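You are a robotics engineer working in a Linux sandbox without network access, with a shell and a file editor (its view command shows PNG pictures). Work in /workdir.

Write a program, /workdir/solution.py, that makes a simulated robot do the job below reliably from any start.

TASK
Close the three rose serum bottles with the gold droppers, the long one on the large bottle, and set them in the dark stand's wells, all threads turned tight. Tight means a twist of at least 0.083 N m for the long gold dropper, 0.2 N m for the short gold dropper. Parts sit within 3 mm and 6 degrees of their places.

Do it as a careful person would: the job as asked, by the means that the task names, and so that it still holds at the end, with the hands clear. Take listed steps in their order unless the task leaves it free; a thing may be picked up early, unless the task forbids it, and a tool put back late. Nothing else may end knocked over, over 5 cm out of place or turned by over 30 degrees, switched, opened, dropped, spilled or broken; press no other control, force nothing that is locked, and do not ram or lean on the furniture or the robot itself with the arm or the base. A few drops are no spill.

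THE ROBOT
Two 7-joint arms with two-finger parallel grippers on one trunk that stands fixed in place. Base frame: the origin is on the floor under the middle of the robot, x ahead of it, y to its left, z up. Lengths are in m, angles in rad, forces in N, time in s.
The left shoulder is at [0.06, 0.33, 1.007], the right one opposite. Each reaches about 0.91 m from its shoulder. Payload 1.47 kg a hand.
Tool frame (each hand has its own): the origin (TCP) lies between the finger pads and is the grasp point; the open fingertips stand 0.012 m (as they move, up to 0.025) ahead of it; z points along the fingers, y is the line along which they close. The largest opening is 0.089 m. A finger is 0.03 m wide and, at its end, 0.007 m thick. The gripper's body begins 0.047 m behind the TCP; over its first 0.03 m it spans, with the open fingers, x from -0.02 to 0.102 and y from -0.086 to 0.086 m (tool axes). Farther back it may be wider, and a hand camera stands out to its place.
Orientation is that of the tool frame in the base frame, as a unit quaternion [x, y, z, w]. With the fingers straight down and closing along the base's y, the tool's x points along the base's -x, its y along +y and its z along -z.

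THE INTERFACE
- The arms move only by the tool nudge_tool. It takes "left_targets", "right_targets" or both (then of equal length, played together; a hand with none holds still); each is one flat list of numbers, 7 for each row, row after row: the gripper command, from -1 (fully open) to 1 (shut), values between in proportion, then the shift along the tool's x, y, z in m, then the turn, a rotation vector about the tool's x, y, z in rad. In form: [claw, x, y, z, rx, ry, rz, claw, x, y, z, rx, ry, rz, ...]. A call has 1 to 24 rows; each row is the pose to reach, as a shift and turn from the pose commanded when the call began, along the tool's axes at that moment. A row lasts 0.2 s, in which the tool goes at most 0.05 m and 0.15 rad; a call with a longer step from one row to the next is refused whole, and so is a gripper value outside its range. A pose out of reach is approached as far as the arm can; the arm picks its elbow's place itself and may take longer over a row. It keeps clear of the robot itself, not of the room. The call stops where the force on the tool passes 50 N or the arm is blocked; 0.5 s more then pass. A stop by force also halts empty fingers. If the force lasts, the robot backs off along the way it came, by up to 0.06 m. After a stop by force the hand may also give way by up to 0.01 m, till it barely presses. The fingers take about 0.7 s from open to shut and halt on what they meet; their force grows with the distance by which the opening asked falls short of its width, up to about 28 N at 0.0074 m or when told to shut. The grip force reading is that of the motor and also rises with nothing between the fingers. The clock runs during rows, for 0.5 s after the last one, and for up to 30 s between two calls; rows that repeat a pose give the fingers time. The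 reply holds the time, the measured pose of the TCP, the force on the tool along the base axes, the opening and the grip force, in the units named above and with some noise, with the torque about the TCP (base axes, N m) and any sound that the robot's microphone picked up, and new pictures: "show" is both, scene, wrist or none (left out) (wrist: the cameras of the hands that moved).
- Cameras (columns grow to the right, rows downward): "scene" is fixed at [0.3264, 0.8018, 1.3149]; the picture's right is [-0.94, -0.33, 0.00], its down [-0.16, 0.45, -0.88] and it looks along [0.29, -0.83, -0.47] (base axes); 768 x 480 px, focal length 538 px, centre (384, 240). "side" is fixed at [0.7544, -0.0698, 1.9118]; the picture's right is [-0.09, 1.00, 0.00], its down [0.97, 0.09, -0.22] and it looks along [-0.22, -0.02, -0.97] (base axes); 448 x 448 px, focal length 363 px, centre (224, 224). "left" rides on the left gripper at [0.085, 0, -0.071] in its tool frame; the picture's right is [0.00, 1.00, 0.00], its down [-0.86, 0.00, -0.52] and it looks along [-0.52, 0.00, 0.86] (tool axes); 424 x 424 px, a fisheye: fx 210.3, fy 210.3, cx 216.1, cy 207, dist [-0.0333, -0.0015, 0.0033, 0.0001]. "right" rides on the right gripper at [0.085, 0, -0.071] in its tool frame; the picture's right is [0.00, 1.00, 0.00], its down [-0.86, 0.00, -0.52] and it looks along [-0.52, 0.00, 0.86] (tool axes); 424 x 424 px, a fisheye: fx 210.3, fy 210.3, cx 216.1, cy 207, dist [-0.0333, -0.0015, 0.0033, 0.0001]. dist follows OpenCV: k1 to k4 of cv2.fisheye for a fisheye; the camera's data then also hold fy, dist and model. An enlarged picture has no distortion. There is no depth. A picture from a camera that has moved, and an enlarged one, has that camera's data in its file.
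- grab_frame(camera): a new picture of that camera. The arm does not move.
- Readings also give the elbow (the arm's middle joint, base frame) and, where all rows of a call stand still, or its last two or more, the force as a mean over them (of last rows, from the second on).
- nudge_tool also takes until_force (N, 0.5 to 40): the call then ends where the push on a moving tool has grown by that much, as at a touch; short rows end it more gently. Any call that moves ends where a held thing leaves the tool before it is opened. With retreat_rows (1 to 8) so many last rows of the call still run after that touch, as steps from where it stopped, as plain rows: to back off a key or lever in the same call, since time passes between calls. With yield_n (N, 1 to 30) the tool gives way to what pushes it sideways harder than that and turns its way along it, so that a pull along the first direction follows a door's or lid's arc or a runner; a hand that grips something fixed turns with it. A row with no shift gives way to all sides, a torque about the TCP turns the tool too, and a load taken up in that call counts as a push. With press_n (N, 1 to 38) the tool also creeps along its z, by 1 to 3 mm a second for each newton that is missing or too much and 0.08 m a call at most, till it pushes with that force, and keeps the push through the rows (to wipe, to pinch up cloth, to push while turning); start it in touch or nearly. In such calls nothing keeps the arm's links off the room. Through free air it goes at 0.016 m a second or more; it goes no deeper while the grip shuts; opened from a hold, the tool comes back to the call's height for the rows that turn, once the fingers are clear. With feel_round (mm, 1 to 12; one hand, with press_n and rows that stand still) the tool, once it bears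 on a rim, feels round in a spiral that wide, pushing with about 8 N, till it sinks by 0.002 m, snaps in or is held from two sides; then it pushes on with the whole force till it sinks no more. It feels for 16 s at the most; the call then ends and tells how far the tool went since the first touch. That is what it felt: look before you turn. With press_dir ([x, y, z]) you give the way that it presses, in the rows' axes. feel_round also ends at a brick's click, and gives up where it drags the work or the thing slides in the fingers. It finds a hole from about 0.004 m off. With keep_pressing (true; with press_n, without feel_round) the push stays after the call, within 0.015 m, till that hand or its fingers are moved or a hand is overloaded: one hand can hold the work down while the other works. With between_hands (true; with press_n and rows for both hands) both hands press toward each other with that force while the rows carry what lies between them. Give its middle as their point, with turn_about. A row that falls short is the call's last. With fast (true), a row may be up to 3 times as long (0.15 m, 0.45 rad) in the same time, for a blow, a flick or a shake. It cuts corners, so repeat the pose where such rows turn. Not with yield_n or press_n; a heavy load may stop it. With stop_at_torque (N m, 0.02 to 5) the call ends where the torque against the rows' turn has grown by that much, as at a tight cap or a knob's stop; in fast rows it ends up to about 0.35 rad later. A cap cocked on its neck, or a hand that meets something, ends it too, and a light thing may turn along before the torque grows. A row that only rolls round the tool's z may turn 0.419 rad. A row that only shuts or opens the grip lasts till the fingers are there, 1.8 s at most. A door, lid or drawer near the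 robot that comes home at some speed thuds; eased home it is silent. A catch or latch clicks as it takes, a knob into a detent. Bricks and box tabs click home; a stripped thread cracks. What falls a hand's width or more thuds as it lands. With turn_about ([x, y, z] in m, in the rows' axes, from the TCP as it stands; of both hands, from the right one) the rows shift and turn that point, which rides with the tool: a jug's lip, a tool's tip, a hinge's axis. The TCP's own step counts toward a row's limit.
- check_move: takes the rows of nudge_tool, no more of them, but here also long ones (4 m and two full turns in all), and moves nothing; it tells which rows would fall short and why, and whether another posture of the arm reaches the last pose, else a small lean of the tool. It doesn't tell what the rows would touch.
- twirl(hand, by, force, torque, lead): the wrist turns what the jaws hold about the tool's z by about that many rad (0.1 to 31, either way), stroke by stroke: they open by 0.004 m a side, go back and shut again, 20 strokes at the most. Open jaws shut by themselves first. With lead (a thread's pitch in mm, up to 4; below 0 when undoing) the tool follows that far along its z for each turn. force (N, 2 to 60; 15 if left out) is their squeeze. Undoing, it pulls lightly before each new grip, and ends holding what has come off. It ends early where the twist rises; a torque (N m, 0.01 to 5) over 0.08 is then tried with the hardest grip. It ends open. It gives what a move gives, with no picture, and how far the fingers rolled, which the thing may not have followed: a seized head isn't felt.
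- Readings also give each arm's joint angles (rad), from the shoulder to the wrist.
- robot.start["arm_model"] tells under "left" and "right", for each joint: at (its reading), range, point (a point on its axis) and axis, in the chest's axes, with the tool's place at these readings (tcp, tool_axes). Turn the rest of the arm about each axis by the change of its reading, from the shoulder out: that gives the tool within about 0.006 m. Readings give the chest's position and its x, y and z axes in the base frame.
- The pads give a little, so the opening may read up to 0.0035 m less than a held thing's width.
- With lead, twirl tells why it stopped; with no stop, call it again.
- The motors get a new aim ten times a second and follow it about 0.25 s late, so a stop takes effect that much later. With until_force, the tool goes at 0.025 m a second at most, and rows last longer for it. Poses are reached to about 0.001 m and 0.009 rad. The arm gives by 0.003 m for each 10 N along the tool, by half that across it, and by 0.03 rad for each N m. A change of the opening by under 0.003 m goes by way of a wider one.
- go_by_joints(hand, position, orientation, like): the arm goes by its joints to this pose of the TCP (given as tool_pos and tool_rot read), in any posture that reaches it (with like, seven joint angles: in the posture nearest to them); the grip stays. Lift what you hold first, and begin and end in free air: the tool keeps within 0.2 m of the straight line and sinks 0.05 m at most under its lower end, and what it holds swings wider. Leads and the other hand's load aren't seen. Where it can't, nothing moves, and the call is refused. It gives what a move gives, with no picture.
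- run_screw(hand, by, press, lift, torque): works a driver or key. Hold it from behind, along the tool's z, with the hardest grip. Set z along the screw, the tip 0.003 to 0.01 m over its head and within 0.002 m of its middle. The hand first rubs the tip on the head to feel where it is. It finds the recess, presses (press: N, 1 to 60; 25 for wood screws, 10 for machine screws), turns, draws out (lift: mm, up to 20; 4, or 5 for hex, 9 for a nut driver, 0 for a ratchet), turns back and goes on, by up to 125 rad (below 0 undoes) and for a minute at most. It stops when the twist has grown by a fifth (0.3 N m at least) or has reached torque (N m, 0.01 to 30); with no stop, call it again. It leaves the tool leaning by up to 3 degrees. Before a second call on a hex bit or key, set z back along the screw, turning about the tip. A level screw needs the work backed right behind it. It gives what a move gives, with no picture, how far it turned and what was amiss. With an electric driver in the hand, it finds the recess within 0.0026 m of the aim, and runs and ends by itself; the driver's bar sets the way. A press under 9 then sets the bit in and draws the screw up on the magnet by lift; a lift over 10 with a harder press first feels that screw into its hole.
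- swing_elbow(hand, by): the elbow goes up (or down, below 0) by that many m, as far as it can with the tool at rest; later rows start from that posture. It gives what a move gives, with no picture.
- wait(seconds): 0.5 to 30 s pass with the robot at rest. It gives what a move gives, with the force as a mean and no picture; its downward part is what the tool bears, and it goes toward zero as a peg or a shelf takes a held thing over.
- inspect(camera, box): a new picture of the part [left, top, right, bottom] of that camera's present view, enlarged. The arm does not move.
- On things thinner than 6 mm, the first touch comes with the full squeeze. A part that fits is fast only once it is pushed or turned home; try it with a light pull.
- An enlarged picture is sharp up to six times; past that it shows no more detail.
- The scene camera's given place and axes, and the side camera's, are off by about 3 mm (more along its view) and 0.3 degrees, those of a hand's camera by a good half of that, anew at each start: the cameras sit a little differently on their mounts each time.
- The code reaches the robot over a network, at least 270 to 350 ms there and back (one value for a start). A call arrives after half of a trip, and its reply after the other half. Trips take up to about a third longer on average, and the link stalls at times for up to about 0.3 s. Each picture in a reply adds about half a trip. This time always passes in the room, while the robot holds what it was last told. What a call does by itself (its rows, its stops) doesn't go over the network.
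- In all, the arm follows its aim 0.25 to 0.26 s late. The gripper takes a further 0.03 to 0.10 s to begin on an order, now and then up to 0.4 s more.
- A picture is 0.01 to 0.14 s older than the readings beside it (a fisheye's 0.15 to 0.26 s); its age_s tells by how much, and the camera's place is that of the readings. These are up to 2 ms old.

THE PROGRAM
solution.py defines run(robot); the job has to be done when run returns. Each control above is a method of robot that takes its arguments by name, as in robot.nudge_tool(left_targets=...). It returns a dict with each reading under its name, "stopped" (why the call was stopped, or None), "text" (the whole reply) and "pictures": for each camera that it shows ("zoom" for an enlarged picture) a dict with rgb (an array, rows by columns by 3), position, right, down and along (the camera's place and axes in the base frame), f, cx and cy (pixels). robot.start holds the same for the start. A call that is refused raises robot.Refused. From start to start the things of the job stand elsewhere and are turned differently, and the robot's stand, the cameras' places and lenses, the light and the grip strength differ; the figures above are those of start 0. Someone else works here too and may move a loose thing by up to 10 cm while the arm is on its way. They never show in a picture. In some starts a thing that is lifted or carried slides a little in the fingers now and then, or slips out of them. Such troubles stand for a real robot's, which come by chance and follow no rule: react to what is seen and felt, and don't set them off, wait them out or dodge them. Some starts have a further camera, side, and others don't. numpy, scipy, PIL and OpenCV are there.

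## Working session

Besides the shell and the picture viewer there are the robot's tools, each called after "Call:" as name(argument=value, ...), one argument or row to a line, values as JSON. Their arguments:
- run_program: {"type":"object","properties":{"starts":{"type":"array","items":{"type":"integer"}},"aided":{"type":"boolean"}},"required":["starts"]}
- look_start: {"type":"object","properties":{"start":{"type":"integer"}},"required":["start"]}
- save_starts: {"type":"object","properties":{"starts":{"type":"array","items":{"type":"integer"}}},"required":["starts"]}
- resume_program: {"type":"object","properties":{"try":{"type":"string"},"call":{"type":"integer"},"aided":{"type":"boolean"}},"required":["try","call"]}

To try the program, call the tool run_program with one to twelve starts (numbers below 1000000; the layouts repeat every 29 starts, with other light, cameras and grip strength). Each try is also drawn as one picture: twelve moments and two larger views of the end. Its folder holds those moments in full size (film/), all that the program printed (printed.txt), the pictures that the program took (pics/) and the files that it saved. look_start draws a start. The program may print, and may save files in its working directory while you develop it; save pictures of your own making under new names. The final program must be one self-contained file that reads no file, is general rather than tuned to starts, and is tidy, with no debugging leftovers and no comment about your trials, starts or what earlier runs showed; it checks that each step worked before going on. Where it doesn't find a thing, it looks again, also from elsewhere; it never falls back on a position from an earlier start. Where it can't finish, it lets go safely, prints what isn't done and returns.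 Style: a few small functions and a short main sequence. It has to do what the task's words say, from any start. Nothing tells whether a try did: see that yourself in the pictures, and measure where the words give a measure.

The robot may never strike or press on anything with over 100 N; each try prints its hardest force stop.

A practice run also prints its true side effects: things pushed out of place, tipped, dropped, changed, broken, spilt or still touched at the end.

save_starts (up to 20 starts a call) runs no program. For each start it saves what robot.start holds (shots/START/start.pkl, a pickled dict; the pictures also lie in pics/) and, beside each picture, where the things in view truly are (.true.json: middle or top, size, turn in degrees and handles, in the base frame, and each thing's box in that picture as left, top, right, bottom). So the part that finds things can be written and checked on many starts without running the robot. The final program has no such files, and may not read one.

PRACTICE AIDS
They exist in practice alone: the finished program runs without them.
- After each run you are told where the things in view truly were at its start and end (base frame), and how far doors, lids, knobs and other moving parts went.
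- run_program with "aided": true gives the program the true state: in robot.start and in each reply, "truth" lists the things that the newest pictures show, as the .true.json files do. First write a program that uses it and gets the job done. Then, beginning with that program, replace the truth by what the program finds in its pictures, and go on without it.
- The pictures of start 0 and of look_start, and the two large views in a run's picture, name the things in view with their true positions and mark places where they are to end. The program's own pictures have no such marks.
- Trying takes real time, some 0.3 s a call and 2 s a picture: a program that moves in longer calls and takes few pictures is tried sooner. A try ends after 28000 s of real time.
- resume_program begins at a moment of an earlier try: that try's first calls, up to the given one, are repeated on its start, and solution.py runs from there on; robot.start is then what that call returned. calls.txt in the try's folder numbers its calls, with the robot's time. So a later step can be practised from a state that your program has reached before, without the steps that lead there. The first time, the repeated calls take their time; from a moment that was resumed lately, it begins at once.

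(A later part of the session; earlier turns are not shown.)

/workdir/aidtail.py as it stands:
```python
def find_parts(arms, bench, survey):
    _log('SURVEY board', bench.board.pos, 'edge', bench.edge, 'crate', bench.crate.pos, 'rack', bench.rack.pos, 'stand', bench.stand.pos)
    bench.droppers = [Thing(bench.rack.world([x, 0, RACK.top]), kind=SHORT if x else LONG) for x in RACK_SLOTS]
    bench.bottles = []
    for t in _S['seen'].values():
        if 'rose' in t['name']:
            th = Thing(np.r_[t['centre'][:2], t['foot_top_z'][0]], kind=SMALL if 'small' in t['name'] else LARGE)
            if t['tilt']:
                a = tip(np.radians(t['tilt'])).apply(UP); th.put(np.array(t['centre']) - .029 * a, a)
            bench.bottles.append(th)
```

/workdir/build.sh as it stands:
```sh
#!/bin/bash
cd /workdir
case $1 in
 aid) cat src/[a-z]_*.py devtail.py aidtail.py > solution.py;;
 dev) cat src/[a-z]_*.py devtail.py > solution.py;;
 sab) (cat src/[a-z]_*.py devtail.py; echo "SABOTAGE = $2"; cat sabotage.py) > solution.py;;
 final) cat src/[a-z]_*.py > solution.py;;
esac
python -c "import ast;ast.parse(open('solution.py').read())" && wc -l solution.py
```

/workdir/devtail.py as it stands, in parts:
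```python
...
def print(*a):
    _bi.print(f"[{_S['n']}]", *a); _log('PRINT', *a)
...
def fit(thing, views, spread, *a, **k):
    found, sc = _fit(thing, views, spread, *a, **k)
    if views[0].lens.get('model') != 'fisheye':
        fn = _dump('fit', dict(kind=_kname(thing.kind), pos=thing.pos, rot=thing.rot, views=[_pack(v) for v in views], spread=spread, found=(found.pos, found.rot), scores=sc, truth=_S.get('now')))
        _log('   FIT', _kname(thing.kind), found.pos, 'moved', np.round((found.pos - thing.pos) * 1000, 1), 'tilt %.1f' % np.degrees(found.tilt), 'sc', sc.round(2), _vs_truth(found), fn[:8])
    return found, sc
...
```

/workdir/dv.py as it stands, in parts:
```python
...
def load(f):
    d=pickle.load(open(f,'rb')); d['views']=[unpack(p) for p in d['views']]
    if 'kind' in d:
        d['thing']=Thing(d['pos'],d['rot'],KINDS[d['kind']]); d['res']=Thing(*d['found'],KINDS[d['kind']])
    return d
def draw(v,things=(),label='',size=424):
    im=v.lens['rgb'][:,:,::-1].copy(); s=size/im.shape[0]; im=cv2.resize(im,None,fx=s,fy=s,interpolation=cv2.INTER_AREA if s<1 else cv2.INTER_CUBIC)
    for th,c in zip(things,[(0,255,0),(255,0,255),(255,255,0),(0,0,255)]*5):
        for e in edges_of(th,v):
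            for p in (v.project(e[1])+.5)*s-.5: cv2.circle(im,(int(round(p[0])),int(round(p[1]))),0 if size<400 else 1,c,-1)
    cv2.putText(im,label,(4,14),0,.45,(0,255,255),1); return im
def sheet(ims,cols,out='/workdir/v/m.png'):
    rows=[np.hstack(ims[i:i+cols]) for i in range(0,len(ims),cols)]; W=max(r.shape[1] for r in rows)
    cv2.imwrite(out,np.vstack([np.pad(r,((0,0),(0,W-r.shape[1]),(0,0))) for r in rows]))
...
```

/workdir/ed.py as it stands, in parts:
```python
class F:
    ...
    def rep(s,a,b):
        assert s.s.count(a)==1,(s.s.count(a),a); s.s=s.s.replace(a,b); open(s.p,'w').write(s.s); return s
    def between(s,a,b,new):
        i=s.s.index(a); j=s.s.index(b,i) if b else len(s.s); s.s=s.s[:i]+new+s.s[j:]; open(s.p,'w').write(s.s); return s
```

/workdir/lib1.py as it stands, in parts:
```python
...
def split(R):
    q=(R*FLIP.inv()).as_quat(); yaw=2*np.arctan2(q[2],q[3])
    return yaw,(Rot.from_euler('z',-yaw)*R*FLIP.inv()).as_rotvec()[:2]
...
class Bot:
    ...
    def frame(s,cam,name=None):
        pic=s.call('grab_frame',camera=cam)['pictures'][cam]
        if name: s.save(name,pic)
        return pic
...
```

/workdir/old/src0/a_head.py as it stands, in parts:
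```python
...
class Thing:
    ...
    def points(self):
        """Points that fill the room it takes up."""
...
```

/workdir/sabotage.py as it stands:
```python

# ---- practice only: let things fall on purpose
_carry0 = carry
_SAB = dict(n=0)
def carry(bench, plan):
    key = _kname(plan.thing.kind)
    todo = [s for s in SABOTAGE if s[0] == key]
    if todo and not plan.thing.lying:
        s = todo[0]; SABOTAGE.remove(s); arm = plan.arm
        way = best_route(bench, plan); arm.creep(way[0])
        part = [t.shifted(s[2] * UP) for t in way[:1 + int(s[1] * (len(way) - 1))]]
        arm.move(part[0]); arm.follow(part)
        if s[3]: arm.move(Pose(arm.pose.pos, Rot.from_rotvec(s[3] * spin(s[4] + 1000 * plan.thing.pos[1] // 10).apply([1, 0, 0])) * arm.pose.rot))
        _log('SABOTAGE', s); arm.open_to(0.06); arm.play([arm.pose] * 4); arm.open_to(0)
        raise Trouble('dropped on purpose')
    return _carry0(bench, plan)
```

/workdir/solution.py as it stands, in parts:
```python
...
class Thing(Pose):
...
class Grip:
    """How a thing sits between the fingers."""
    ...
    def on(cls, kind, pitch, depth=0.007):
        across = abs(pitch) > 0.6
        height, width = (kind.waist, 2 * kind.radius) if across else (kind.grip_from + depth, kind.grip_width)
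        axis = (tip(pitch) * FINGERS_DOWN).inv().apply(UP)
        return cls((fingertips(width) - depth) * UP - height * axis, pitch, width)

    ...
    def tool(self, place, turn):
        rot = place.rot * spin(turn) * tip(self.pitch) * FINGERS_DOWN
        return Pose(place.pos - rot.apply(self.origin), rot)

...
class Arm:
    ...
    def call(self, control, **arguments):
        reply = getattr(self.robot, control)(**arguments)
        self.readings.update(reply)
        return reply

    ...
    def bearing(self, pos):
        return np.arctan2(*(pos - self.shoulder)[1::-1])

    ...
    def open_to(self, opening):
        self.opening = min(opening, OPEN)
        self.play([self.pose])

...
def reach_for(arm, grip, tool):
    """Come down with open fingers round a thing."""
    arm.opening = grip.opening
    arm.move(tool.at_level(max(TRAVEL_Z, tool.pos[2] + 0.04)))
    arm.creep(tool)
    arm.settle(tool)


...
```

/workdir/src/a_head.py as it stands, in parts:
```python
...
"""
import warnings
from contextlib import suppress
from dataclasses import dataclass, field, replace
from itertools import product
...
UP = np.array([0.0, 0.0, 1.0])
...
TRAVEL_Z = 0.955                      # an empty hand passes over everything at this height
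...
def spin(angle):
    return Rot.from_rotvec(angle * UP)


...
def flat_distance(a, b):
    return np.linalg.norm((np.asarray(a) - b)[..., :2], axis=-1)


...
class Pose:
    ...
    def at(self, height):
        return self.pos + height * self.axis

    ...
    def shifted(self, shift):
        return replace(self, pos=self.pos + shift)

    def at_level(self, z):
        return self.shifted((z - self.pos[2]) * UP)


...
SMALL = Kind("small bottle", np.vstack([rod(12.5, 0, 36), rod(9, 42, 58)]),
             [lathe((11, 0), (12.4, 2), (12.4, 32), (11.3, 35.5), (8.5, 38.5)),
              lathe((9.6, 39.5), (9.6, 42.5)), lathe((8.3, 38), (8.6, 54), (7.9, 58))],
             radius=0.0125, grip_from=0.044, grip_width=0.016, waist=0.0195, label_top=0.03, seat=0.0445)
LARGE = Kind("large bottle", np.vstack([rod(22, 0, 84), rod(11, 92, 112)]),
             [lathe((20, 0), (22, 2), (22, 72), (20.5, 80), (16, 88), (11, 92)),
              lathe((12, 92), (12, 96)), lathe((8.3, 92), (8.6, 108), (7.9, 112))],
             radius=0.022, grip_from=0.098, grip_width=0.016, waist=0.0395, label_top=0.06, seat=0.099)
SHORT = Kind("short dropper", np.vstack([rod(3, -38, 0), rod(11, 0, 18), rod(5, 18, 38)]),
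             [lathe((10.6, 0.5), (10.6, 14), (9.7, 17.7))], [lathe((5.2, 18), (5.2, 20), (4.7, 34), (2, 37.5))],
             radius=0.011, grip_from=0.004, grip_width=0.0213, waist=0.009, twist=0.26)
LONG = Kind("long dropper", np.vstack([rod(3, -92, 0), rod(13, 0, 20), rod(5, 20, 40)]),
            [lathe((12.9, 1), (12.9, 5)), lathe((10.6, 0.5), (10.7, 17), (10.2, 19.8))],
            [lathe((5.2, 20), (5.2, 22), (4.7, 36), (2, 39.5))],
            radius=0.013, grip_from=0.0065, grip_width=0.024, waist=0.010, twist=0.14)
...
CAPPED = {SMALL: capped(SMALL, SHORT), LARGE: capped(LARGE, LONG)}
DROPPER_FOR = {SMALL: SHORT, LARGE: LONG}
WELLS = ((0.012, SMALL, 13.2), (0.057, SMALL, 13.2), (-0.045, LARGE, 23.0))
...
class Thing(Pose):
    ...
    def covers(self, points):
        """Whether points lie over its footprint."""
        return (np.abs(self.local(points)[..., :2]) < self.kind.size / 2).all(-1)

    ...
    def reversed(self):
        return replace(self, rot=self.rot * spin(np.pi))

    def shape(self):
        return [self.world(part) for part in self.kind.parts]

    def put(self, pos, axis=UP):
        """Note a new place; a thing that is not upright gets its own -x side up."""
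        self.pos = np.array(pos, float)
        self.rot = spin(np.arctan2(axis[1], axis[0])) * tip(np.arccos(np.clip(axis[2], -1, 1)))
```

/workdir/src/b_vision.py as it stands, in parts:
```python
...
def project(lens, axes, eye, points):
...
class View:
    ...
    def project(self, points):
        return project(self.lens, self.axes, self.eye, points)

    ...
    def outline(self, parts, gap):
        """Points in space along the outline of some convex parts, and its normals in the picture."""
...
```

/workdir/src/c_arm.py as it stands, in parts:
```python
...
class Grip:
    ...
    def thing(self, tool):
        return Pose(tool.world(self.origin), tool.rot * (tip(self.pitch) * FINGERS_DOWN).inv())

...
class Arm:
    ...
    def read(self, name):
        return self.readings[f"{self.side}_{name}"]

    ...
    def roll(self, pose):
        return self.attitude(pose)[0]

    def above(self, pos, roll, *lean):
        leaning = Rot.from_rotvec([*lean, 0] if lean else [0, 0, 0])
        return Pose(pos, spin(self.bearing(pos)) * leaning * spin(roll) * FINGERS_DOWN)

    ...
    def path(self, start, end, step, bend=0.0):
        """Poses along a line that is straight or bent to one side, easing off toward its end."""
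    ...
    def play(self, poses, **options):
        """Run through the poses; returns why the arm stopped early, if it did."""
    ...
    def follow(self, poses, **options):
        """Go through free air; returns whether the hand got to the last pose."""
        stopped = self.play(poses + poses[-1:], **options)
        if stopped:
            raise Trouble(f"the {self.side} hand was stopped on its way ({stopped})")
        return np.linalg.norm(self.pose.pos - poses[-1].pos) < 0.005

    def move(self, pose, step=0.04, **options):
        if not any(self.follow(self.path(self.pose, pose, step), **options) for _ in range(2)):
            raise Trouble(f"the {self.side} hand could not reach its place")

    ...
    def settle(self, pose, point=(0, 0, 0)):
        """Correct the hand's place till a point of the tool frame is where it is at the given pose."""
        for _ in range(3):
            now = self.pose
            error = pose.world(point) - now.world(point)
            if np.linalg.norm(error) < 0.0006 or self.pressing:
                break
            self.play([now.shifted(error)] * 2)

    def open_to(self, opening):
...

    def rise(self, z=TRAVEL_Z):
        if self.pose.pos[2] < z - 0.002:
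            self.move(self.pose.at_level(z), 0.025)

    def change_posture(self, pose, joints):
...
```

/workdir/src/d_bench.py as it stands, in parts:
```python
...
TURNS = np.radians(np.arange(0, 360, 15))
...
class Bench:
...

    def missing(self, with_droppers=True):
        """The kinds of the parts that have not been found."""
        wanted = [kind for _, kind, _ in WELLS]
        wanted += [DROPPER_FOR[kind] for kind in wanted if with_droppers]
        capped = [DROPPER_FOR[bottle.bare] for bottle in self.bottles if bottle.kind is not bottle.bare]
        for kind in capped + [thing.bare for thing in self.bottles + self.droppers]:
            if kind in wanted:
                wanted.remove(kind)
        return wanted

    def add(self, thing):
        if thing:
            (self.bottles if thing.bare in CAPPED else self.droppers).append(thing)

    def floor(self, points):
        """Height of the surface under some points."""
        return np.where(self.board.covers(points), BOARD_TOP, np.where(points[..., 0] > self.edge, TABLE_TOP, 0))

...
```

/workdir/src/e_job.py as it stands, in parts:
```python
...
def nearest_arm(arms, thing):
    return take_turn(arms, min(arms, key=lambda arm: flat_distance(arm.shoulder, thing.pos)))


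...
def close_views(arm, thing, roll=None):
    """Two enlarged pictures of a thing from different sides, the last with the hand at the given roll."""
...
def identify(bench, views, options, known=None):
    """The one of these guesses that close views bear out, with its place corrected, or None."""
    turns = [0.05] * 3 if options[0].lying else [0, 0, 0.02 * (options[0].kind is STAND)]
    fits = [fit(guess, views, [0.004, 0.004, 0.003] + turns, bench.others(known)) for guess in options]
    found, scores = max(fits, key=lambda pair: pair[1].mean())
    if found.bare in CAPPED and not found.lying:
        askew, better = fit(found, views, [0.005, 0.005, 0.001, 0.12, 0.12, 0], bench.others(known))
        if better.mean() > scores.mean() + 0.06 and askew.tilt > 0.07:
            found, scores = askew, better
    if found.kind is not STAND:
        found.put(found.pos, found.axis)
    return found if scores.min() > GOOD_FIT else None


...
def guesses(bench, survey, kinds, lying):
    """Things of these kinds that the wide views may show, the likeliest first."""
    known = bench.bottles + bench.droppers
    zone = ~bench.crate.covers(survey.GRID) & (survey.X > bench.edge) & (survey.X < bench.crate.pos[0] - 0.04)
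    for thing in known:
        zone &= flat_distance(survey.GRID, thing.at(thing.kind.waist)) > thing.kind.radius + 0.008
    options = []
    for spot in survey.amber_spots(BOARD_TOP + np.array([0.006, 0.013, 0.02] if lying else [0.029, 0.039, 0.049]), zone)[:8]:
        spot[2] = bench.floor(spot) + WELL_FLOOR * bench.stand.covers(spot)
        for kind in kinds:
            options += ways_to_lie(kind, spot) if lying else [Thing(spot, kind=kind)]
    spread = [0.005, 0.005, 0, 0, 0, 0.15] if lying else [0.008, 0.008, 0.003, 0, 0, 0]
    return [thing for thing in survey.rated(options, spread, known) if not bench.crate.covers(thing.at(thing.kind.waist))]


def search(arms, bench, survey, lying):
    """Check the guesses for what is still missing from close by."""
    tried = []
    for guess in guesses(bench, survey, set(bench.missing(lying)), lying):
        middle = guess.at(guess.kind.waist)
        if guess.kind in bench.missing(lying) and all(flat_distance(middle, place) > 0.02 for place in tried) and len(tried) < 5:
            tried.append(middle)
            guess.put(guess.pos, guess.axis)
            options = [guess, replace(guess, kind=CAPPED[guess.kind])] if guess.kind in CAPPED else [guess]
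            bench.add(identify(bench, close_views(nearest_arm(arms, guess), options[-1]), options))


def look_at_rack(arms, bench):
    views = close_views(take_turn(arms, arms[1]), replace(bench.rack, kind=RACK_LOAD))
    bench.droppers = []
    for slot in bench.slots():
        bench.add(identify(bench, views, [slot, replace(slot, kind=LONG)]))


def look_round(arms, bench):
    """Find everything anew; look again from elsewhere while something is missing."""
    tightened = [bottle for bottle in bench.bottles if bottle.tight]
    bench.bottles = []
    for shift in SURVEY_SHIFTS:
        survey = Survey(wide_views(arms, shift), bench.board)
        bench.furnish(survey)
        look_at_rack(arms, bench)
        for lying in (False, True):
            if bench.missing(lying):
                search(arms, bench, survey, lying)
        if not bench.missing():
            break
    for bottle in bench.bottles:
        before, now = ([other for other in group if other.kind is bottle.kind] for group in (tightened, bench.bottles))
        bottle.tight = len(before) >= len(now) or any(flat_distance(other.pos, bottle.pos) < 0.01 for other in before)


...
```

```bash
cd /workdir; cat dv.py; cat ed.py; cat lg.sh; ls runs | tail -20; grep -n -E "SABOTAGE|FIT (SHORT|LONG|SMALL|CSMALL|CLARGE|LARGE) .*tilt (6|7|8|9)[0-9]\.|FOUND.*tilt [5-9][0-9]" runs/013_start*/log.txt | cut -c1-260
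```

```text
import sys,glob,pickle,time
exec(''.join(open(f).read() for f in sorted(glob.glob('/workdir/src/[a-z]_*.py'))))
warnings.simplefilter('ignore'); np.set_printoptions(precision=4,suppress=True,linewidth=180)
KINDS=dict(SMALL=SMALL,LARGE=LARGE,SHORT=SHORT,LONG=LONG,STAND=STAND,RACK=RACK,CSMALL=CAPPED[SMALL],CLARGE=CAPPED[LARGE])
def unpack(p):
    lens,tcp,m=p; lens=dict(lens); lens['rgb']=cv2.imdecode(lens['rgb'],1); return View(lens,tcp,m)
def load(f):
    d=pickle.load(open(f,'rb')); d['views']=[unpack(p) for p in d['views']]
    if 'kind' in d:
        d['thing']=Thing(d['pos'],d['rot'],KINDS[d['kind']]); d['res']=Thing(*d['found'],KINDS[d['kind']])
    return d
def draw(v,things=(),label='',size=424):
    im=v.lens['rgb'][:,:,::-1].copy(); s=size/im.shape[0]; im=cv2.resize(im,None,fx=s,fy=s,interpolation=cv2.INTER_AREA if s<1 else cv2.INTER_CUBIC)
    for th,c in zip(things,[(0,255,0),(255,0,255),(255,255,0),(0,0,255)]*5):
        for e in edges_of(th,v):
            for p in (v.project(e[1])+.5)*s-.5: cv2.circle(im,(int(round(p[0])),int(round(p[1]))),0 if size<400 else 1,c,-1)
    cv2.putText(im,label,(4,14),0,.45,(0,255,255),1); return im
def sheet(ims,cols,out='/workdir/v/m.png'):
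    rows=[np.hstack(ims[i:i+cols]) for i in range(0,len(ims),cols)]; W=max(r.shape[1] for r in rows)
    cv2.imwrite(out,np.vstack([np.pad(r,((0,0),(0,W-r.shape[1]),(0,0))) for r in rows]))
if __name__=='__main__':
    cols,size=int(sys.argv[1]),int(sys.argv[2]); ims=[]
    for a in sys.argv[3:]:
        plain=a.endswith('!'); r,n=a.rstrip('!').split(':')
        for f in sorted(glob.glob(f'/workdir/runs/{r}/d{n}*.pkl')):
            d=load(f)
            ims+=[draw(v,[d['res']] if 'res' in d and not plain else [],f"{r[-7:]} {f.split('/')[-1][:4]} {d.get('kind','')}",size) for v in d['views']]
    sheet(ims,cols)
class F:
    def __init__(s,p): s.p=p if '/' in p or p.endswith('.py') else __import__('glob').glob(f'/workdir/src/{p}_*.py')[0]; s.s=open(s.p).read()
    def rep(s,a,b):
        assert s.s.count(a)==1,(s.s.count(a),a); s.s=s.s.replace(a,b); open(s.p,'w').write(s.s); return s
    def between(s,a,b,new):
        i=s.s.index(a); j=s.s.index(b,i) if b else len(s.s); s.s=s.s[:i]+new+s.s[j:]; open(s.p,'w').write(s.s); return s
#!/bin/bash
# lg.sh run from to : compact log
awk -v a=$2 -v b=${3:-9999} '{ if ($1 ~ /^[0-9]+$/) n=$1; if (n>=a && n<=b) print }' /workdir/runs/$1/log.txt | grep -v -E '^[0-9]+ (inspect|grab_frame)' | sed -E "s/nudge_ //; s/\{'until_force': ([0-9]+)\}/u\1/; s/: the force on the tool changed by as much.*//; s/, /,/g; s/ T \[[^]]*\]//" | cut -c1-${W:-175}
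011_start35
011_start39
011_start41
011_start42
011_start43
011_start45
011_start46
011_start47
011_start49
011_start8
011_start9
012_start23
012_start32
012_start39
012_start45
012_start8
013_start1
013_start10
013_start12
013_start4
runs/013_start1/log.txt:105:SABOTAGE ('SMALL', 0.3, 0.02, 0.45, 1.0)
runs/013_start1/log.txt:255:SABOTAGE ('SHORT', 0.5, 0, 0, 0)
runs/013_start1/log.txt:653:SABOTAGE ('CSMALL', 0.5, 0.02, 0.4, 4.0)
runs/013_start1/log.txt:730:   FIT SHORT [0.5785 0.0976 0.7757] moved [-0.7 -0.4  3. ] tilt 72.3 sc [0.26 0.32] err [ 7.  24.  -2.3] true [0.58, 0.078, 0.775] tilt 91 yaw 28.0 d530_130
runs/013_start1/log.txt:735:   FOUND SHORT [0.5785 0.0976 0.7757] tilt 72 False
runs/013_start1/log.txt:742:   FIT SHORT [0.5761 0.1004 0.77  ] moved [-2.5  2.8 -5.8] tilt 66.7 sc [0.31 0.31] err [ 3.4 27.9 -9. ] true [0.58, 0.078, 0.775] tilt 91 yaw 28.0 d534_131
runs/013_start1/log.txt:817:   FIT SHORT [0.5783 0.0978 0.7768] moved [-0.8 -0.6  4. ] tilt 72.5 sc [0.29 0.31] err [ 6.6 24.5 -1.2] true [0.58, 0.078, 0.775] tilt 91 yaw 28.0 d586_148
runs/013_start1/log.txt:822:   FOUND SHORT [0.5783 0.0978 0.7768] tilt 72 False
runs/013_start1/log.txt:829:   FIT SHORT [0.5777 0.1015 0.7665] moved [ -0.6   3.8 -10.3] tilt 75.4 sc [0.33 0.07] err [  6.2  28.2 -11. ] true [0.58, 0.078, 0.775] tilt 91 yaw 28.0 d590_149
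runs/013_start1/log.txt:905:   FIT SHORT [0.5786 0.0979 0.7749] moved [-0.6 -0.2  2.2] tilt 73.4 sc [0.24 0.32] err [ 7.3 24.1 -2.9] true [0.58, 0.078, 0.775] tilt 91 yaw 28.0 d643_166
runs/013_start1/log.txt:946:   FIT SHORT [0.5786 0.0979 0.7774] moved [-0.6  0.4  4.7] tilt 75.5 sc [0.34 0.28] err [ 7.  24.7 -0.1] true [0.58, 0.078, 0.775] tilt 91 yaw 28.0 d676_174
runs/013_start1/log.txt:951:   FOUND SHORT [0.5786 0.0979 0.7774] tilt 76 False
runs/013_start1/log.txt:958:   FIT SHORT [0.5813 0.098  0.7848] moved [2.7 0.1 7.3] tilt 89.2 sc [0.34 0.38] err [ 9.9 25.   9.6] true [0.58, 0.078, 0.775] tilt 91 yaw 28.0 d680_175
runs/013_start10/log.txt:108:SABOTAGE ('SMALL', 0.3, 0.02, 0.45, 1.0)
runs/013_start12/log.txt:112:SABOTAGE ('SMALL', 0.3, 0.02, 0.45, 1.0)
runs/013_start12/log.txt:274:SABOTAGE ('SHORT', 0.5, 0, 0, 0)
runs/013_start12/log.txt:357:   FIT SHORT [ 0.5868 -0.0558  0.7744] moved [-1.4  0.9  0.7] tilt 80.4 sc [0.54 0.36] err [-27.8  23.4  -0.3] true [0.607, -0.073, 0.773] tilt 90 yaw -132.0 d255_065
runs/013_start12/log.txt:364:   FOUND SHORT [ 0.5868 -0.0558  0.7744] tilt 80 False
runs/013_start12/log.txt:371:   FIT SHORT [ 0.5864 -0.0549  0.7749] moved [-0.5  0.9  0.5] tilt 87.2 sc [0.54 0.4 ] err [-28.1  24.7   1.4] true [0.607, -0.073, 0.773] tilt 90 yaw -132.0 d259_066
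runs/013_start12/log.txt:724:SABOTAGE ('CSMALL', 0.5, 0.02, 0.4, 4.0)
runs/013_start4/log.txt:104:SABOTAGE ('SMALL', 0.3, 0.02, 0.45, 1.0)
runs/013_start4/log.txt:256:SABOTAGE ('SHORT', 0.5, 0, 0, 0)
runs/013_start4/log.txt:338:   FIT SHORT [ 0.6523 -0.1106  0.7732] moved [-0.  -1.1 -0.8] tilt 89.7 sc [0.55 0.43] err [ 0.7 -0.2  0.2] true [0.658, -0.118, 0.773] tilt 90 yaw -140.0 d236_065
runs/013_start4/log.txt:345:   FOUND SHORT [ 0.6523 -0.1106  0.7732] tilt 90 False
runs/013_start4/log.txt:352:   FIT SHORT [ 0.6521 -0.1103  0.7736] moved [-0.1  0.3  0.4] tilt 89.0 sc [0.57 0.53] err [ 0.4 -0.   0.4] true [0.658, -0.118, 0.773] tilt 90 yaw -140.0 d240_066
runs/013_start4/log.txt:731:SABOTAGE ('CSMALL', 0.5, 0.02, 0.4, 4.0)
runs/013_start4/log.txt:806:   FIT SHORT [0.4627 0.0814 0.7726] moved [-0.5  1.   7.8] tilt 73.1 sc [0.34 0.18] err [-20.4  16.9  -5.3] true [0.482, 0.074, 0.775] tilt 90 yaw 91.0 d588_137
runs/013_start4/log.txt:811:   FIT SMALL [0.5141 0.0745 0.7712] moved [ 0.4 -1.6  4.1] tilt 75.8 sc [0.23 0.32] err [-2.  -1.2  3.4] true [0.488, 0.075, 0.775] tilt 90 yaw 91.0 d592_138
runs/013_start4/log.txt:812:   FIT CSMALL [0.5153 0.0745 0.7704] moved [ 1.5 -1.6  3.3] tilt 85.5 sc [0.36 0.36] err [-1.6 -0.7 -2.3] true [0.488, 0.075, 0.775] tilt 90 yaw 91.0 d592_139
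runs/013_start4/log.txt:816:   FOUND CSMALL [0.5153 0.0745 0.7704] tilt 85 True
runs/013_start4/log.txt:930:   FIT CSMALL [0.5152 0.0743 0.7694] moved [-0.2 -0.2 -1. ] tilt 84.1 sc [0.38 0.33] err [-1.7  0.  -2.6] true [0.488, 0.074, 0.775] tilt 90 yaw 91.0 d672_164
runs/013_start4/log.txt:993:   FIT SHORT [0.4637 0.0651 0.7745] moved [ 1.1 -2.1  8.8] tilt 86.5 sc [0.31 0.33] err [-18.2 -18.9  -1.1] true [0.482, 0.074, 0.775] tilt 90 yaw 91.0 d716_178
runs/013_start4/log.txt:998:   FIT SMALL [0.5156 0.0747 0.7726] moved [ 1.6 -0.5  5.4] tilt 85.1 sc [0.38 0.34] err [-1.3  0.2  0. ] true [0.488, 0.074, 0.775] tilt 90 yaw 91.0 d720_179
runs/013_start4/log.txt:999:   FIT CSMALL [0.5152 0.0744 0.7691] moved [ 1.2 -0.8  2. ] tilt 83.3 sc [0.43 0.31] err [-1.6  0.  -2.4] true [0.488, 0.074, 0.775] tilt 90 yaw 91.0 d720_180
runs/013_start4/log.txt:1003:   FOUND CSMALL [0.5152 0.0744 0.7691] tilt 83 True
runs/013_start4/log.txt:1004:   FOUND SHORT [0.4637 0.0651 0.7745] tilt 86 False
runs/013_start4/log.txt:1011:   FIT CSMALL [0.516  0.0754 0.7744] moved [0.9 1.  5.2] tilt 88.5 sc [0.37 0.41] err [-0.9  0.6  0.1] true [0.488, 0.074, 0.775] tilt 90 yaw 91.0 d724_181
runs/013_start4/log.txt:1021:   FIT CSMALL [0.5162 0.0746 0.8196] moved [0.  0.  1.1] tilt 88.5 sc [0.35] err [-0.7 -0.1  1.3] true [0.488, 0.074, 0.819] tilt 90 yaw 92.0 d732_182
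runs/013_start4/log.txt:1049:   FIT SHORT [0.4638 0.067  0.7656] moved [ 0.1  1.9 -9. ] tilt 96.3 sc [0.01 0.06] err [ -55.1 -126.9  -30.3] true [0.518, 0.184, 0.797] tilt 0 yaw 154.0 d753_187
```

```bash
cd /workdir; python dv.py 4 330 013_start12:255 013_start4:236 013_start1:530 013_start4:592_139 013_start4:588 013_start4:724
```

```text
(no output)
```

View /workdir/v/m.png

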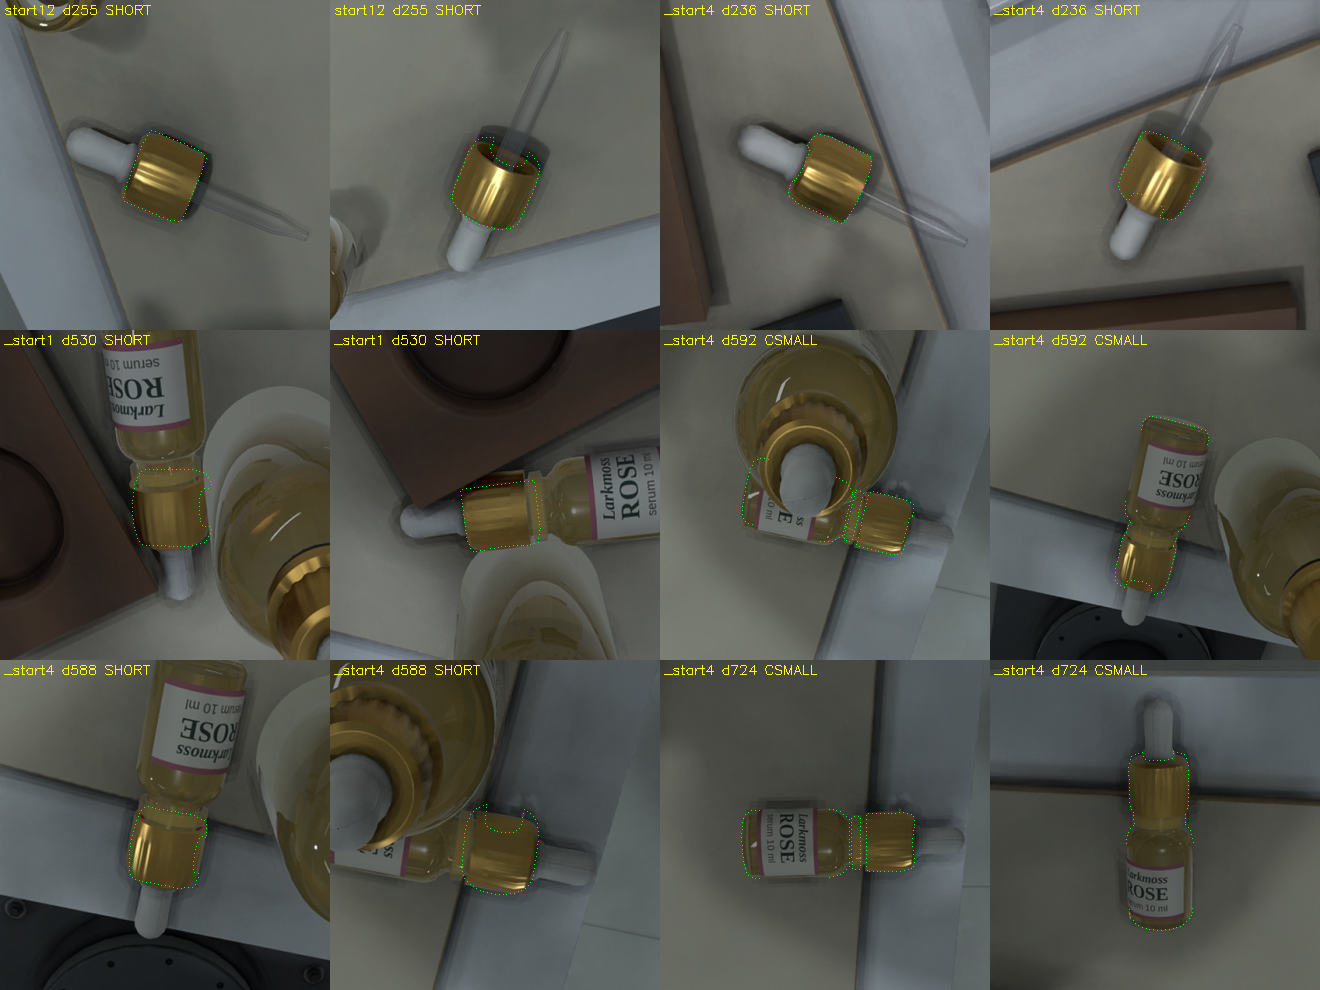

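```bash
cd /workdir; cp -r src old/src_013; cat > t.py <<'EOF'
from ed import F
F('b').between('''        points, normals = points[keep], normals[keep]
        if teat:''','''    hiding =''','''        sets = [(yellow, points[keep], normals[keep])]
        if teat:
            rim, outward = view.outline(teat, view.gap)
            on_collar = view.covers(shape, view.project(rim) + view.gap * outward)
            sets = [(yellow, np.vstack([points[keep], rim[on_collar]]), np.vstack([normals[keep], -outward[on_collar]]))]
            if thing.lying and not on_collar.all():
                sets.append((dark, rim[~on_collar], -outward[~on_collar]))
''').rep('def fit(thing, views, spread, others=(), frame=Rot.identity()):','def fit(thing, views, spread, others):'
).rep("three shifts and three turns, along the axes of frame.","three shifts and three turns.").rep('frame.apply(steps[:, 3:])','steps[:, 3:]'
).rep('frame.apply(steps[:, :3])','steps[:, :3]').rep('frame.apply(step[3:])','step[3:]').rep('frame.apply(step[:3])','step[:3]'
).rep('fit(way, views, [0.003] * 3 + [0, 0, 0.02])','fit(way, views, [0.003] * 3 + [0, 0, 0.02], ())')
F('a').rep('''    def reversed(self):
        return replace(self, rot=self.rot * spin(np.pi))
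''','''    def turned(self, angle):
        """The same thing, turned about the upright through its waist."""
        pivot = self.at(self.kind.waist)
        return replace(self, pos=pivot + spin(angle).apply(self.pos - pivot), rot=spin(angle) * self.rot)
''')
F('b').rep('guess.reversed()','guess.turned(np.pi)')
F('e').rep('thing.reversed()','thing.turned(np.pi)')
EOF
python t.py; cat > t.py <<'EOF'
exec(open('dv.py').read().split("if __name__")[0])
for a in '013_start12:255 013_start12:259 013_start4:236 013_start4:240 013_start4:592_138 013_start4:720_179 013_start4:724'.split():
    r,n=a.split(':'); d=load(glob.glob(f'runs/{r}/d{n}*.pkl')[0]); th=d['thing']
    T=[t for t in d['truth'] if t['tilt']>60]
    print(a,[(t['name'][:8],t['centre'],t['tilt']) for t in T])
    t0=time.time()
    for kind in ([SHORT] if th.kind is SHORT else [SMALL,CAPPED[SMALL]]):
        out=[]
        for ang in TURNS[::3]:
            f,s=fit(replace(th,kind=kind).turned(ang),d['views'],[.004,.004,.003,.05,.05,.15],())
            out.append((s.mean(),np.degrees(ang),s.round(2),f.at(-.01 if kind is SHORT else .029),np.degrees(f.tilt)))
        out.sort(key=lambda o:-o[0])
        for o in out[:3]: print('   ',kind.name,len(kind.teat),'%.2f %.0f'%o[:2],*o[2:4],'%.0f'%o[4])
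    print(time.time()-t0)
EOF
python t.py
```

```text
013_start12:255 [('short go', [0.607, -0.073, 0.773], 90)]
    short dropper 1 0.47 180 [0.55 0.39] [ 0.6076 -0.0733  0.7772] 90
    short dropper 1 0.30 135 [0.38 0.22] [ 0.6002 -0.0769  0.7625] 70
    short dropper 1 0.21 225 [0.24 0.17] [ 0.6111 -0.0672  0.768 ] 80
2.614584445953369
013_start12:259 [('short go', [0.607, -0.073, 0.773], 90)]
    short dropper 1 0.48 180 [0.51 0.45] [ 0.6073 -0.0735  0.7763] 90
    short dropper 1 0.28 135 [0.35 0.2 ] [ 0.6031 -0.0766  0.7666] 75
    short dropper 1 0.21 0 [0.24 0.19] [ 0.5806 -0.0475  0.7722] 81
1.6618118286132812
013_start4:236 [('short go', [0.658, -0.118, 0.773], 90)]
    short dropper 1 0.52 0 [0.56 0.49] [ 0.6588 -0.1182  0.7739] 91
    short dropper 1 0.30 315 [0.34 0.26] [ 0.6532 -0.122   0.7672] 82
    short dropper 1 0.21 180 [0.22 0.19] [ 0.6362 -0.0883  0.7701] 84
1.5777008533477783
013_start4:240 [('short go', [0.658, -0.118, 0.773], 90)]
    short dropper 1 0.53 0 [0.56 0.5 ] [ 0.6586 -0.1181  0.7733] 89
    short dropper 1 0.24 315 [0.25 0.23] [ 0.6514 -0.1226  0.768 ] 82
    short dropper 1 0.23 45 [0.25 0.2 ] [ 0.6652 -0.1109  0.7791] 97
1.5544612407684326
013_start4:592_138 [('small ro', [0.488, 0.075, 0.775], 90), ('short go', [0.482, 0.074, 0.775], 90)]
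    small bottle 0 0.26 0 [0.2  0.32] [0.4859 0.0738 0.7783] 75
    small bottle 0 0.21 315 [0.22 0.2 ] [0.4815 0.0705 0.7707] 70
    small bottle 0 0.19 45 [0.2  0.18] [0.4798 0.0824 0.77  ] 80
    small bottle 1 0.18 0 [0.11 0.25] [0.4868 0.0741 0.7722] 66
    small bottle 1 0.12 315 [0.1  0.13] [0.4797 0.0661 0.7612] 90
    small bottle 1 0.10 90 [0.09 0.12] [0.4971 0.0781 0.7664] 85
3.1733908653259277
013_start4:720_179 [('small ro', [0.488, 0.074, 0.775], 90), ('short go', [0.482, 0.074, 0.775], 90)]
    small bottle 0 0.26 0 [0.31 0.2 ] [0.4869 0.0738 0.7808] 79
    small bottle 0 0.21 45 [0.17 0.25] [0.4796 0.0799 0.7683] 73
    small bottle 0 0.20 315 [0.21 0.19] [0.4831 0.0698 0.7759] 83
    small bottle 1 0.17 0 [0.22 0.11] [0.4861 0.0738 0.7745] 70
    small bottle 1 0.13 90 [0.13 0.13] [0.4806 0.0689 0.7615] 87
    small bottle 1 0.13 270 [0.14 0.12] [0.4837 0.0907 0.7616] 87
3.821695327758789
013_start4:724 [('small ro', [0.488, 0.074, 0.775], 90), ('short go', [0.482, 0.074, 0.775], 90)]
    small bottle 0 0.28 0 [0.26 0.31] [0.487  0.0742 0.775 ] 91
    small bottle 0 0.20 45 [0.29 0.11] [0.4815 0.0793 0.7668] 72
    small bottle 0 0.13 315 [0.14 0.11] [0.4801 0.0661 0.7707] 74
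    small bottle 1 0.32 0 [0.25 0.39] [0.4871 0.0745 0.7751] 88
    small bottle 1 0.15 270 [0.12 0.18] [0.4831 0.0911 0.7621] 89
    small bottle 1 0.14 90 [0.15 0.13] [0.4804 0.0695 0.7647] 90
2.8137383460998535
```

```bash
cd /workdir; python - <<'EOF'
from ed import F
F('b').rep('if thing.lying and not on_collar.all():','if thing.lying and thing.kind in (SHORT, LONG):')
EOF
cat > t.py <<'EOF'
exec(open('dv.py').read().split("if __name__")[0])
ims=[]
for a,ang in ('013_start12:255',np.pi),('013_start4:236',0):
    r,n=a.split(':'); d=load(glob.glob(f'runs/{r}/d{n}*.pkl')[0]); th=d['thing']
    f,s=fit(th.turned(ang),d['views'],[.004,.004,.003,.05,.05,.15],())
    print(f.at(-.01),s)
    ims+=[draw(v,[f],'',560) for v in d['views']]
sheet(ims,2)
EOF
python t.py
```

```text
[ 0.6076 -0.0733  0.7772] [0.5495 0.3869]
[ 0.6588 -0.1182  0.7739] [0.5583 0.4869]
```

View /workdir/v/m.png

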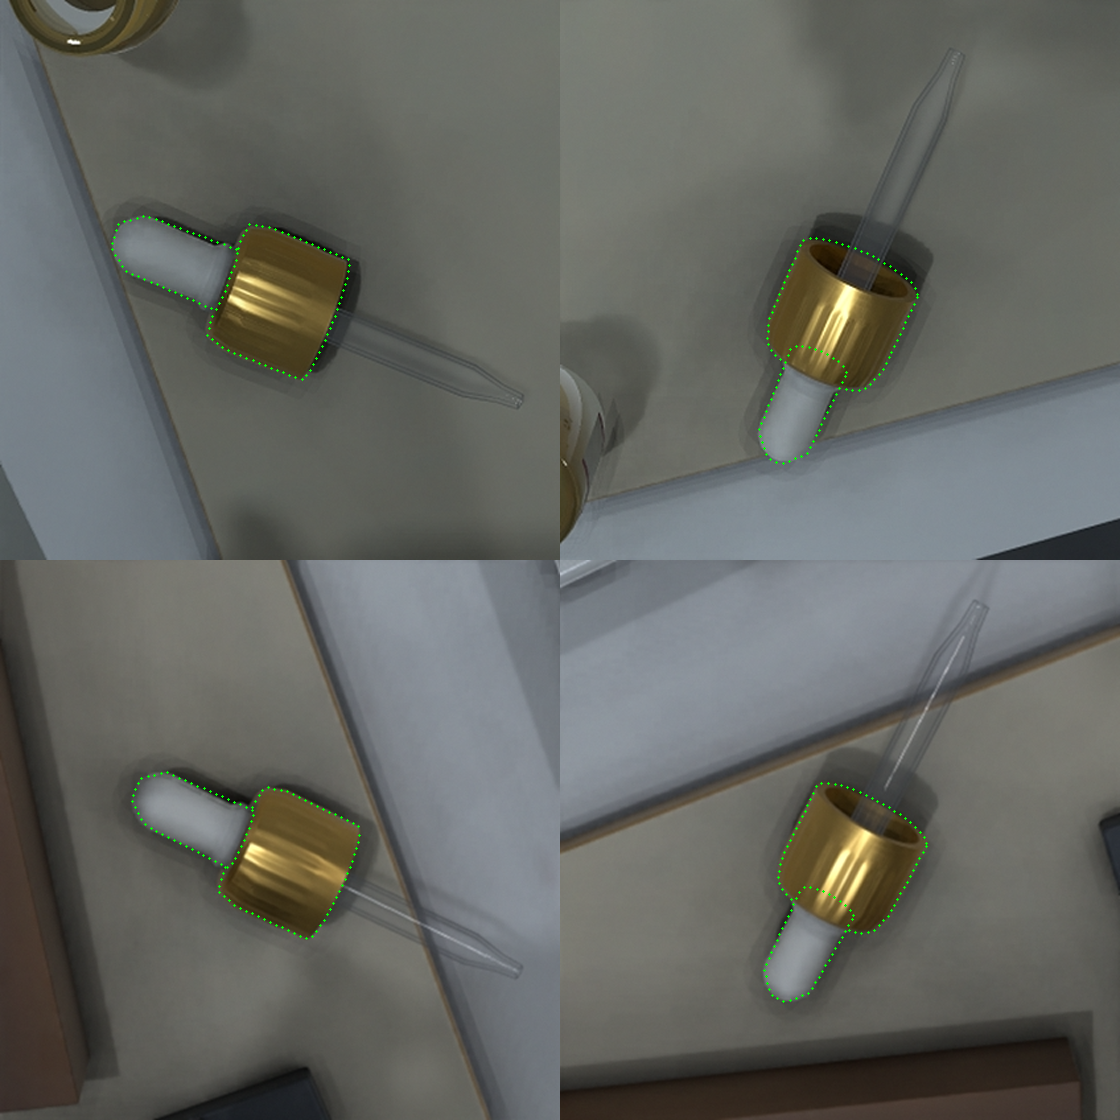

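```bash
cd /workdir; python - <<'EOF'
from ed import F
F('a').rep('import warnings\n','import warnings\nfrom collections import Counter\n')
F('c').rep('''        if self.pose.pos[2] < z - 0.002:
            self.move(self.pose.at_level(z), 0.025)
''','''        """Go straight up; a leaning hand that gets no higher is straightened."""
        pose = self.pose.at_level(TRAVEL_Z)
        if self.pose.pos[2] < TRAVEL_Z - 0.002 and not self.follow(self.path(self.pose, pose, 0.025)):
            self.move(self.above(pose.pos, self.roll(pose)))
''').rep('def rise(self, z=TRAVEL_Z):','def rise(self):').rep('''            if np.linalg.norm(error) < 0.0006 or self.pressing:
                break
            self.play([now.shifted(error)] * 2)
''','''            if np.linalg.norm(error) < 0.0006 or self.pressing or self.play([now.shifted(error)] * 2, until_force=5):
                break
''')
F('d').between('    def missing(self','    def add(','''    def missing(self):
        """The kinds of the bottles that have not been found or, with all of them there, of their droppers."""
        bottles = Counter(kind for _, kind, _ in WELLS) - Counter(bottle.bare for bottle in self.bottles)
        droppers = Counter(DROPPER_FOR[bottle.kind] for bottle in self.bottles if bottle.kind is bottle.bare)
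        return set(bottles or droppers - Counter(dropper.kind for dropper in self.droppers))

''')
e=F('e')
e.rep("turns = [0.05] * 3 if options[0].lying","turns = [0.05, 0.05, 0.15] if options[0].lying")
e.rep('''    if found.bare in CAPPED and not found.lying:
''','''    if found.lying:
        corners = np.vstack(found.shape())
        found = found.shifted(np.clip(np.max(bench.floor(corners) - corners[:, 2]), -0.004, 0.004) * UP)
    elif found.bare in CAPPED:
''')
e.rep('''    for thing in known:
        zone &= flat_distance(survey.GRID, thing.at(thing.kind.waist)) > thing.kind.radius + 0.008
''','''    for thing, share in product(known, (0.3, 0.7)):
        zone &= flat_distance(survey.GRID, thing.at(share * thing.kind.top)) > thing.kind.radius + 0.008
''')
e.between('def search(','def look_at_rack','''def search(arms, bench, survey, kinds, lying):
    """Check the guesses for things of these kinds from close by."""
    tried = []
    for guess in guesses(bench, survey, kinds, lying):
        middle = guess.at(guess.kind.waist)
        if guess.kind in bench.missing() and all(flat_distance(middle, place) > 0.02 for place in tried) and len(tried) < 5:
            tried.append(middle)
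            guess.put(guess.pos, guess.axis)
            options = [guess, replace(guess, kind=CAPPED[guess.kind])] if guess.kind in CAPPED else [guess]
            views = close_views(nearest_arm(arms, guess), options[-1])
            turns = TURNS[::3] if lying else [0]
            bench.add(identify(bench, views, [option.turned(turn) for option in options for turn in turns]))


''')
e.rep('''        for lying in (False, True):
            if bench.missing(lying):
                search(arms, bench, survey, lying)
''','''        for kinds, lying in (({SMALL, LARGE}, False), ({SMALL, LARGE}, True), ({SHORT, LONG}, True)):
            if kinds & bench.missing():
                search(arms, bench, survey, kinds & bench.missing(), lying)
''')
EOF
grep -n "rise(" src/*.py; grep -n "missing(" src/*.py devtail.py; grep -n "SABOTAGE" runs/013_start1/log.txt | head; W=200 ./lg.sh 013_start10 90 120
```

```text
src/c_arm.py:185:    def rise(self):
src/c_arm.py:198:        self.rise()
src/e_job.py:34:        arm.rise()
src/e_job.py:47:    arm.rise()
src/e_job.py:205:    arm.rise()
src/d_bench.py:29:    def missing(self):
src/d_bench.py:84:        return ([f"a {kind.name} was not found" for kind in self.missing()] +
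src/e_job.py:110:        if guess.kind in bench.missing() and all(flat_distance(middle, place) > 0.02 for place in tried) and len(tried) < 5:
src/e_job.py:135:            if kinds & bench.missing():
src/e_job.py:136:                search(arms, bench, survey, kinds & bench.missing(), lying)
src/e_job.py:137:        if not bench.missing():
devtail.py:84:    _log('   BENCH board', bench.board.pos, 'edge %.3f' % bench.edge, 'crate', bench.crate.pos, 'rack', bench.rack.pos, 'stand', bench.stand.pos, 'missing', [k.name for k in bench.missing()])
105:SABOTAGE ('SMALL', 0.3, 0.02, 0.45, 1.0)
255:SABOTAGE ('SHORT', 0.5, 0, 0, 0)
653:SABOTAGE ('CSMALL', 0.5, 0.02, 0.4, 4.0)
90 t=199.2 l 2  p [0.6056,0.0663,0.9486] F [-0.1,-0.6,0.3] w 0.0202 q [0.3,1.1,0.3,0.4,-0.1,2.0,-0.0] ez 1.0965 
!! let_go the left hand could not reach its place
PRINT Trouble: the left hand could not reach its place
PRINT Not done: a large bottle is not closed tight; a small bottle is not closed tight; a small bottle is not closed tight; a large bottle is not in its well; a small bottle is not in its well; a smal
>> let_go cpu 23
91 t=200.6 l 2  p [0.6036,0.0672,0.9545] F [0.2,0.7,-0.1] w 0.0202 q [0.3,1.1,0.3,0.4,-0.0,2.0,-0.0] ez 1.1024 
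92 t=205.2 l 18  p [0.3601,0.5204,1.0813] F [-0.3,-0.2,-0.1] w 0.0202 q [-0.4,-0.4,-0.1,2.1,-0.1,1.4,0.1] ez 1.2966 
END cpu 22.790607226
```

```bash
cd /workdir; ./build.sh final; python -m pyflakes solution.py 2>&1 | head
```

```text
1287 solution.py
python3.13: No module named pyflakes
```

Call:
run_program(
  starts=[50,51],
)

```text
start 50: the program ran to its end; ended at 1324 s after 528 calls; force stops 0; side effects: none; picture: runs/014_start50/film.png
truly, at the start (base frame, m): dark wooden stand middle [0.592, -0.22, 0.773], turned -83.0 degrees; large rose serum bottle middle [0.738, 0.064, 0.819], turned 51.0 degrees; small rose serum bottle middle [0.578, 0.198, 0.792], turned 20.0 degrees; small rose serum bottle middle [0.575, -0.028, 0.792], turned 33.0 degrees; long gold dropper middle [0.71, -0.261, 0.831], turned -90.0 degrees; short gold dropper middle [0.71, -0.213, 0.857], turned -90.0 degrees; short gold dropper middle [0.71, -0.309, 0.857], turned -90.0 degrees; dropper teat middle [0.71, -0.26, 0.898], slid to -0.0 (shut 0.0, open 0.002); dropper teat middle [0.71, -0.308, 0.896], slid to -0.0 (shut 0.0, open 0.002); dropper teat middle [0.71, -0.212, 0.896], slid to -0.0 (shut 0.0, open 0.002); pipette holder middle [0.71, -0.261, 0.815], turned -90.0 degrees
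truly, at the end (base frame, m): dark wooden stand middle [0.593, -0.22, 0.773], turned -83.0 degrees; large rose serum bottle middle [0.588, -0.176, 0.826], turned 21.0 degrees; small rose serum bottle middle [0.595, -0.233, 0.799], turned 81.0 degrees; small rose serum bottle middle [0.601, -0.276, 0.799], turned -58.0 degrees; long gold dropper middle [0.588, -0.176, 0.833], turned 110.0 degrees; short gold dropper middle [0.601, -0.276, 0.804], turned -20.0 degrees; short gold dropper middle [0.595, -0.233, 0.804], turned 152.0 degrees; dropper teat middle [0.599, -0.275, 0.843], slid to -0.0 (shut 0.0, open 0.002); dropper teat middle [0.602, -0.277, 0.843], slid to -0.0 (shut 0.0, open 0.002); dropper teat middle [0.594, -0.232, 0.843], slid to -0.0 (shut 0.0, open 0.002); dropper teat middle [0.597, -0.234, 0.843], slid to -0.0 (shut 0.0, open 0.002); dropper teat middle [0.589, -0.178, 0.9], slid to -0.0 (shut 0.0, open 0.002)
truly, parts that move: dropper teat slides from 0 (shut) to 2 (open) mm: -0 at the start, -0 to -0 on the way, -0 at the end; kitchen scale tare button slides from 0 (shut) to 2 (open) mm: -0 at the start, -0 to -0 on the way, -0 at the end

start 51: the program ran to its end; ended at 1172 s after 450 calls; force stops 0; side effects: none; picture: runs/014_start51/film.png
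truly, at the start (base frame, m): dark wooden stand middle [0.679, 0.035, 0.773], turned -89.0 degrees; large rose serum bottle middle [0.71, 0.206, 0.819], turned -47.0 degrees; small rose serum bottle middle [0.563, -0.153, 0.792], turned -32.0 degrees; small rose serum bottle middle [0.613, 0.058, 0.792], turned 16.0 degrees; long gold dropper middle [0.668, -0.16, 0.831], turned -89.0 degrees; short gold dropper middle [0.667, -0.112, 0.857], turned -89.0 degrees; short gold dropper middle [0.669, -0.208, 0.857], turned -89.0 degrees; dropper teat middle [0.668, -0.158, 0.898], slid to -0.0 (shut 0.0, open 0.002); dropper teat middle [0.669, -0.206, 0.896], slid to -0.0 (shut 0.0, open 0.002); dropper teat middle [0.667, -0.11, 0.896], slid to -0.0 (shut 0.0, open 0.002)
truly, at the end (base frame, m): dark wooden stand middle [0.679, 0.035, 0.773], turned -89.0 degrees; large rose serum bottle middle [0.679, 0.079, 0.826], turned -55.0 degrees; small rose serum bottle middle [0.678, 0.023, 0.799], turned -16.0 degrees; small rose serum bottle middle [0.68, -0.022, 0.799], turned 61.0 degrees; long gold dropper middle [0.679, 0.079, 0.833], turned 131.0 degrees; short gold dropper middle [0.68, -0.022, 0.804], turned 113.0 degrees; short gold dropper middle [0.678, 0.023, 0.804], turned 66.0 degrees
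truly, parts that move: dropper teat slides from 0 (shut) to 2 (open) mm: -0 at the start, -0 to -0 on the way, -0 at the end; kitchen scale tare button slides from 0 (shut) to 2 (open) mm: -0 at the start, -0 to -0 on the way, -0 at the end; stir knob turns from 0 (shut) to 180 (open) degrees: 0 at the start, 0 to 0 on the way, 0 at the end
```

```bash
cd /workdir; cp solution.py old/final_014.py; cat > probe.py <<'EOF'

_st = screw_tight
def screw_tight(bench, arm, bottle):
    _st(bench, arm, bottle)
    dropper = Thing(bottle.at(bottle.kind.seat), kind=DROPPER_FOR[bottle.bare])
    grip = Grip.on(dropper.kind, 0)
    reach_for(arm, grip, grip.tool(dropper, arm.bearing(bottle.pos) + np.pi))
    arm.open_to(0)
    arm.call('wait', seconds=1.0); t0 = arm.read('wrist_torque')[2]; r0 = arm.pose.rot; out = []
    for i in range(12):
        arm.call('nudge_tool', right_targets=[1, 0, 0, 0, 0, 0, -0.025] * 3)
        out.append((round(float((r0.inv() * arm.pose.rot).as_rotvec()[2]), 3), round(arm.read('wrist_torque')[2] - t0, 3), arm.readings['left_wrist_torque'][2]))
    print('UNDO', dropper.kind.name, out)
    arm.open_to(grip.opening); arm.rise()
    _st(bench, arm, bottle)
EOF
./build.sh dev; cat probe.py >> solution.py
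```

```text
1379 solution.py
```

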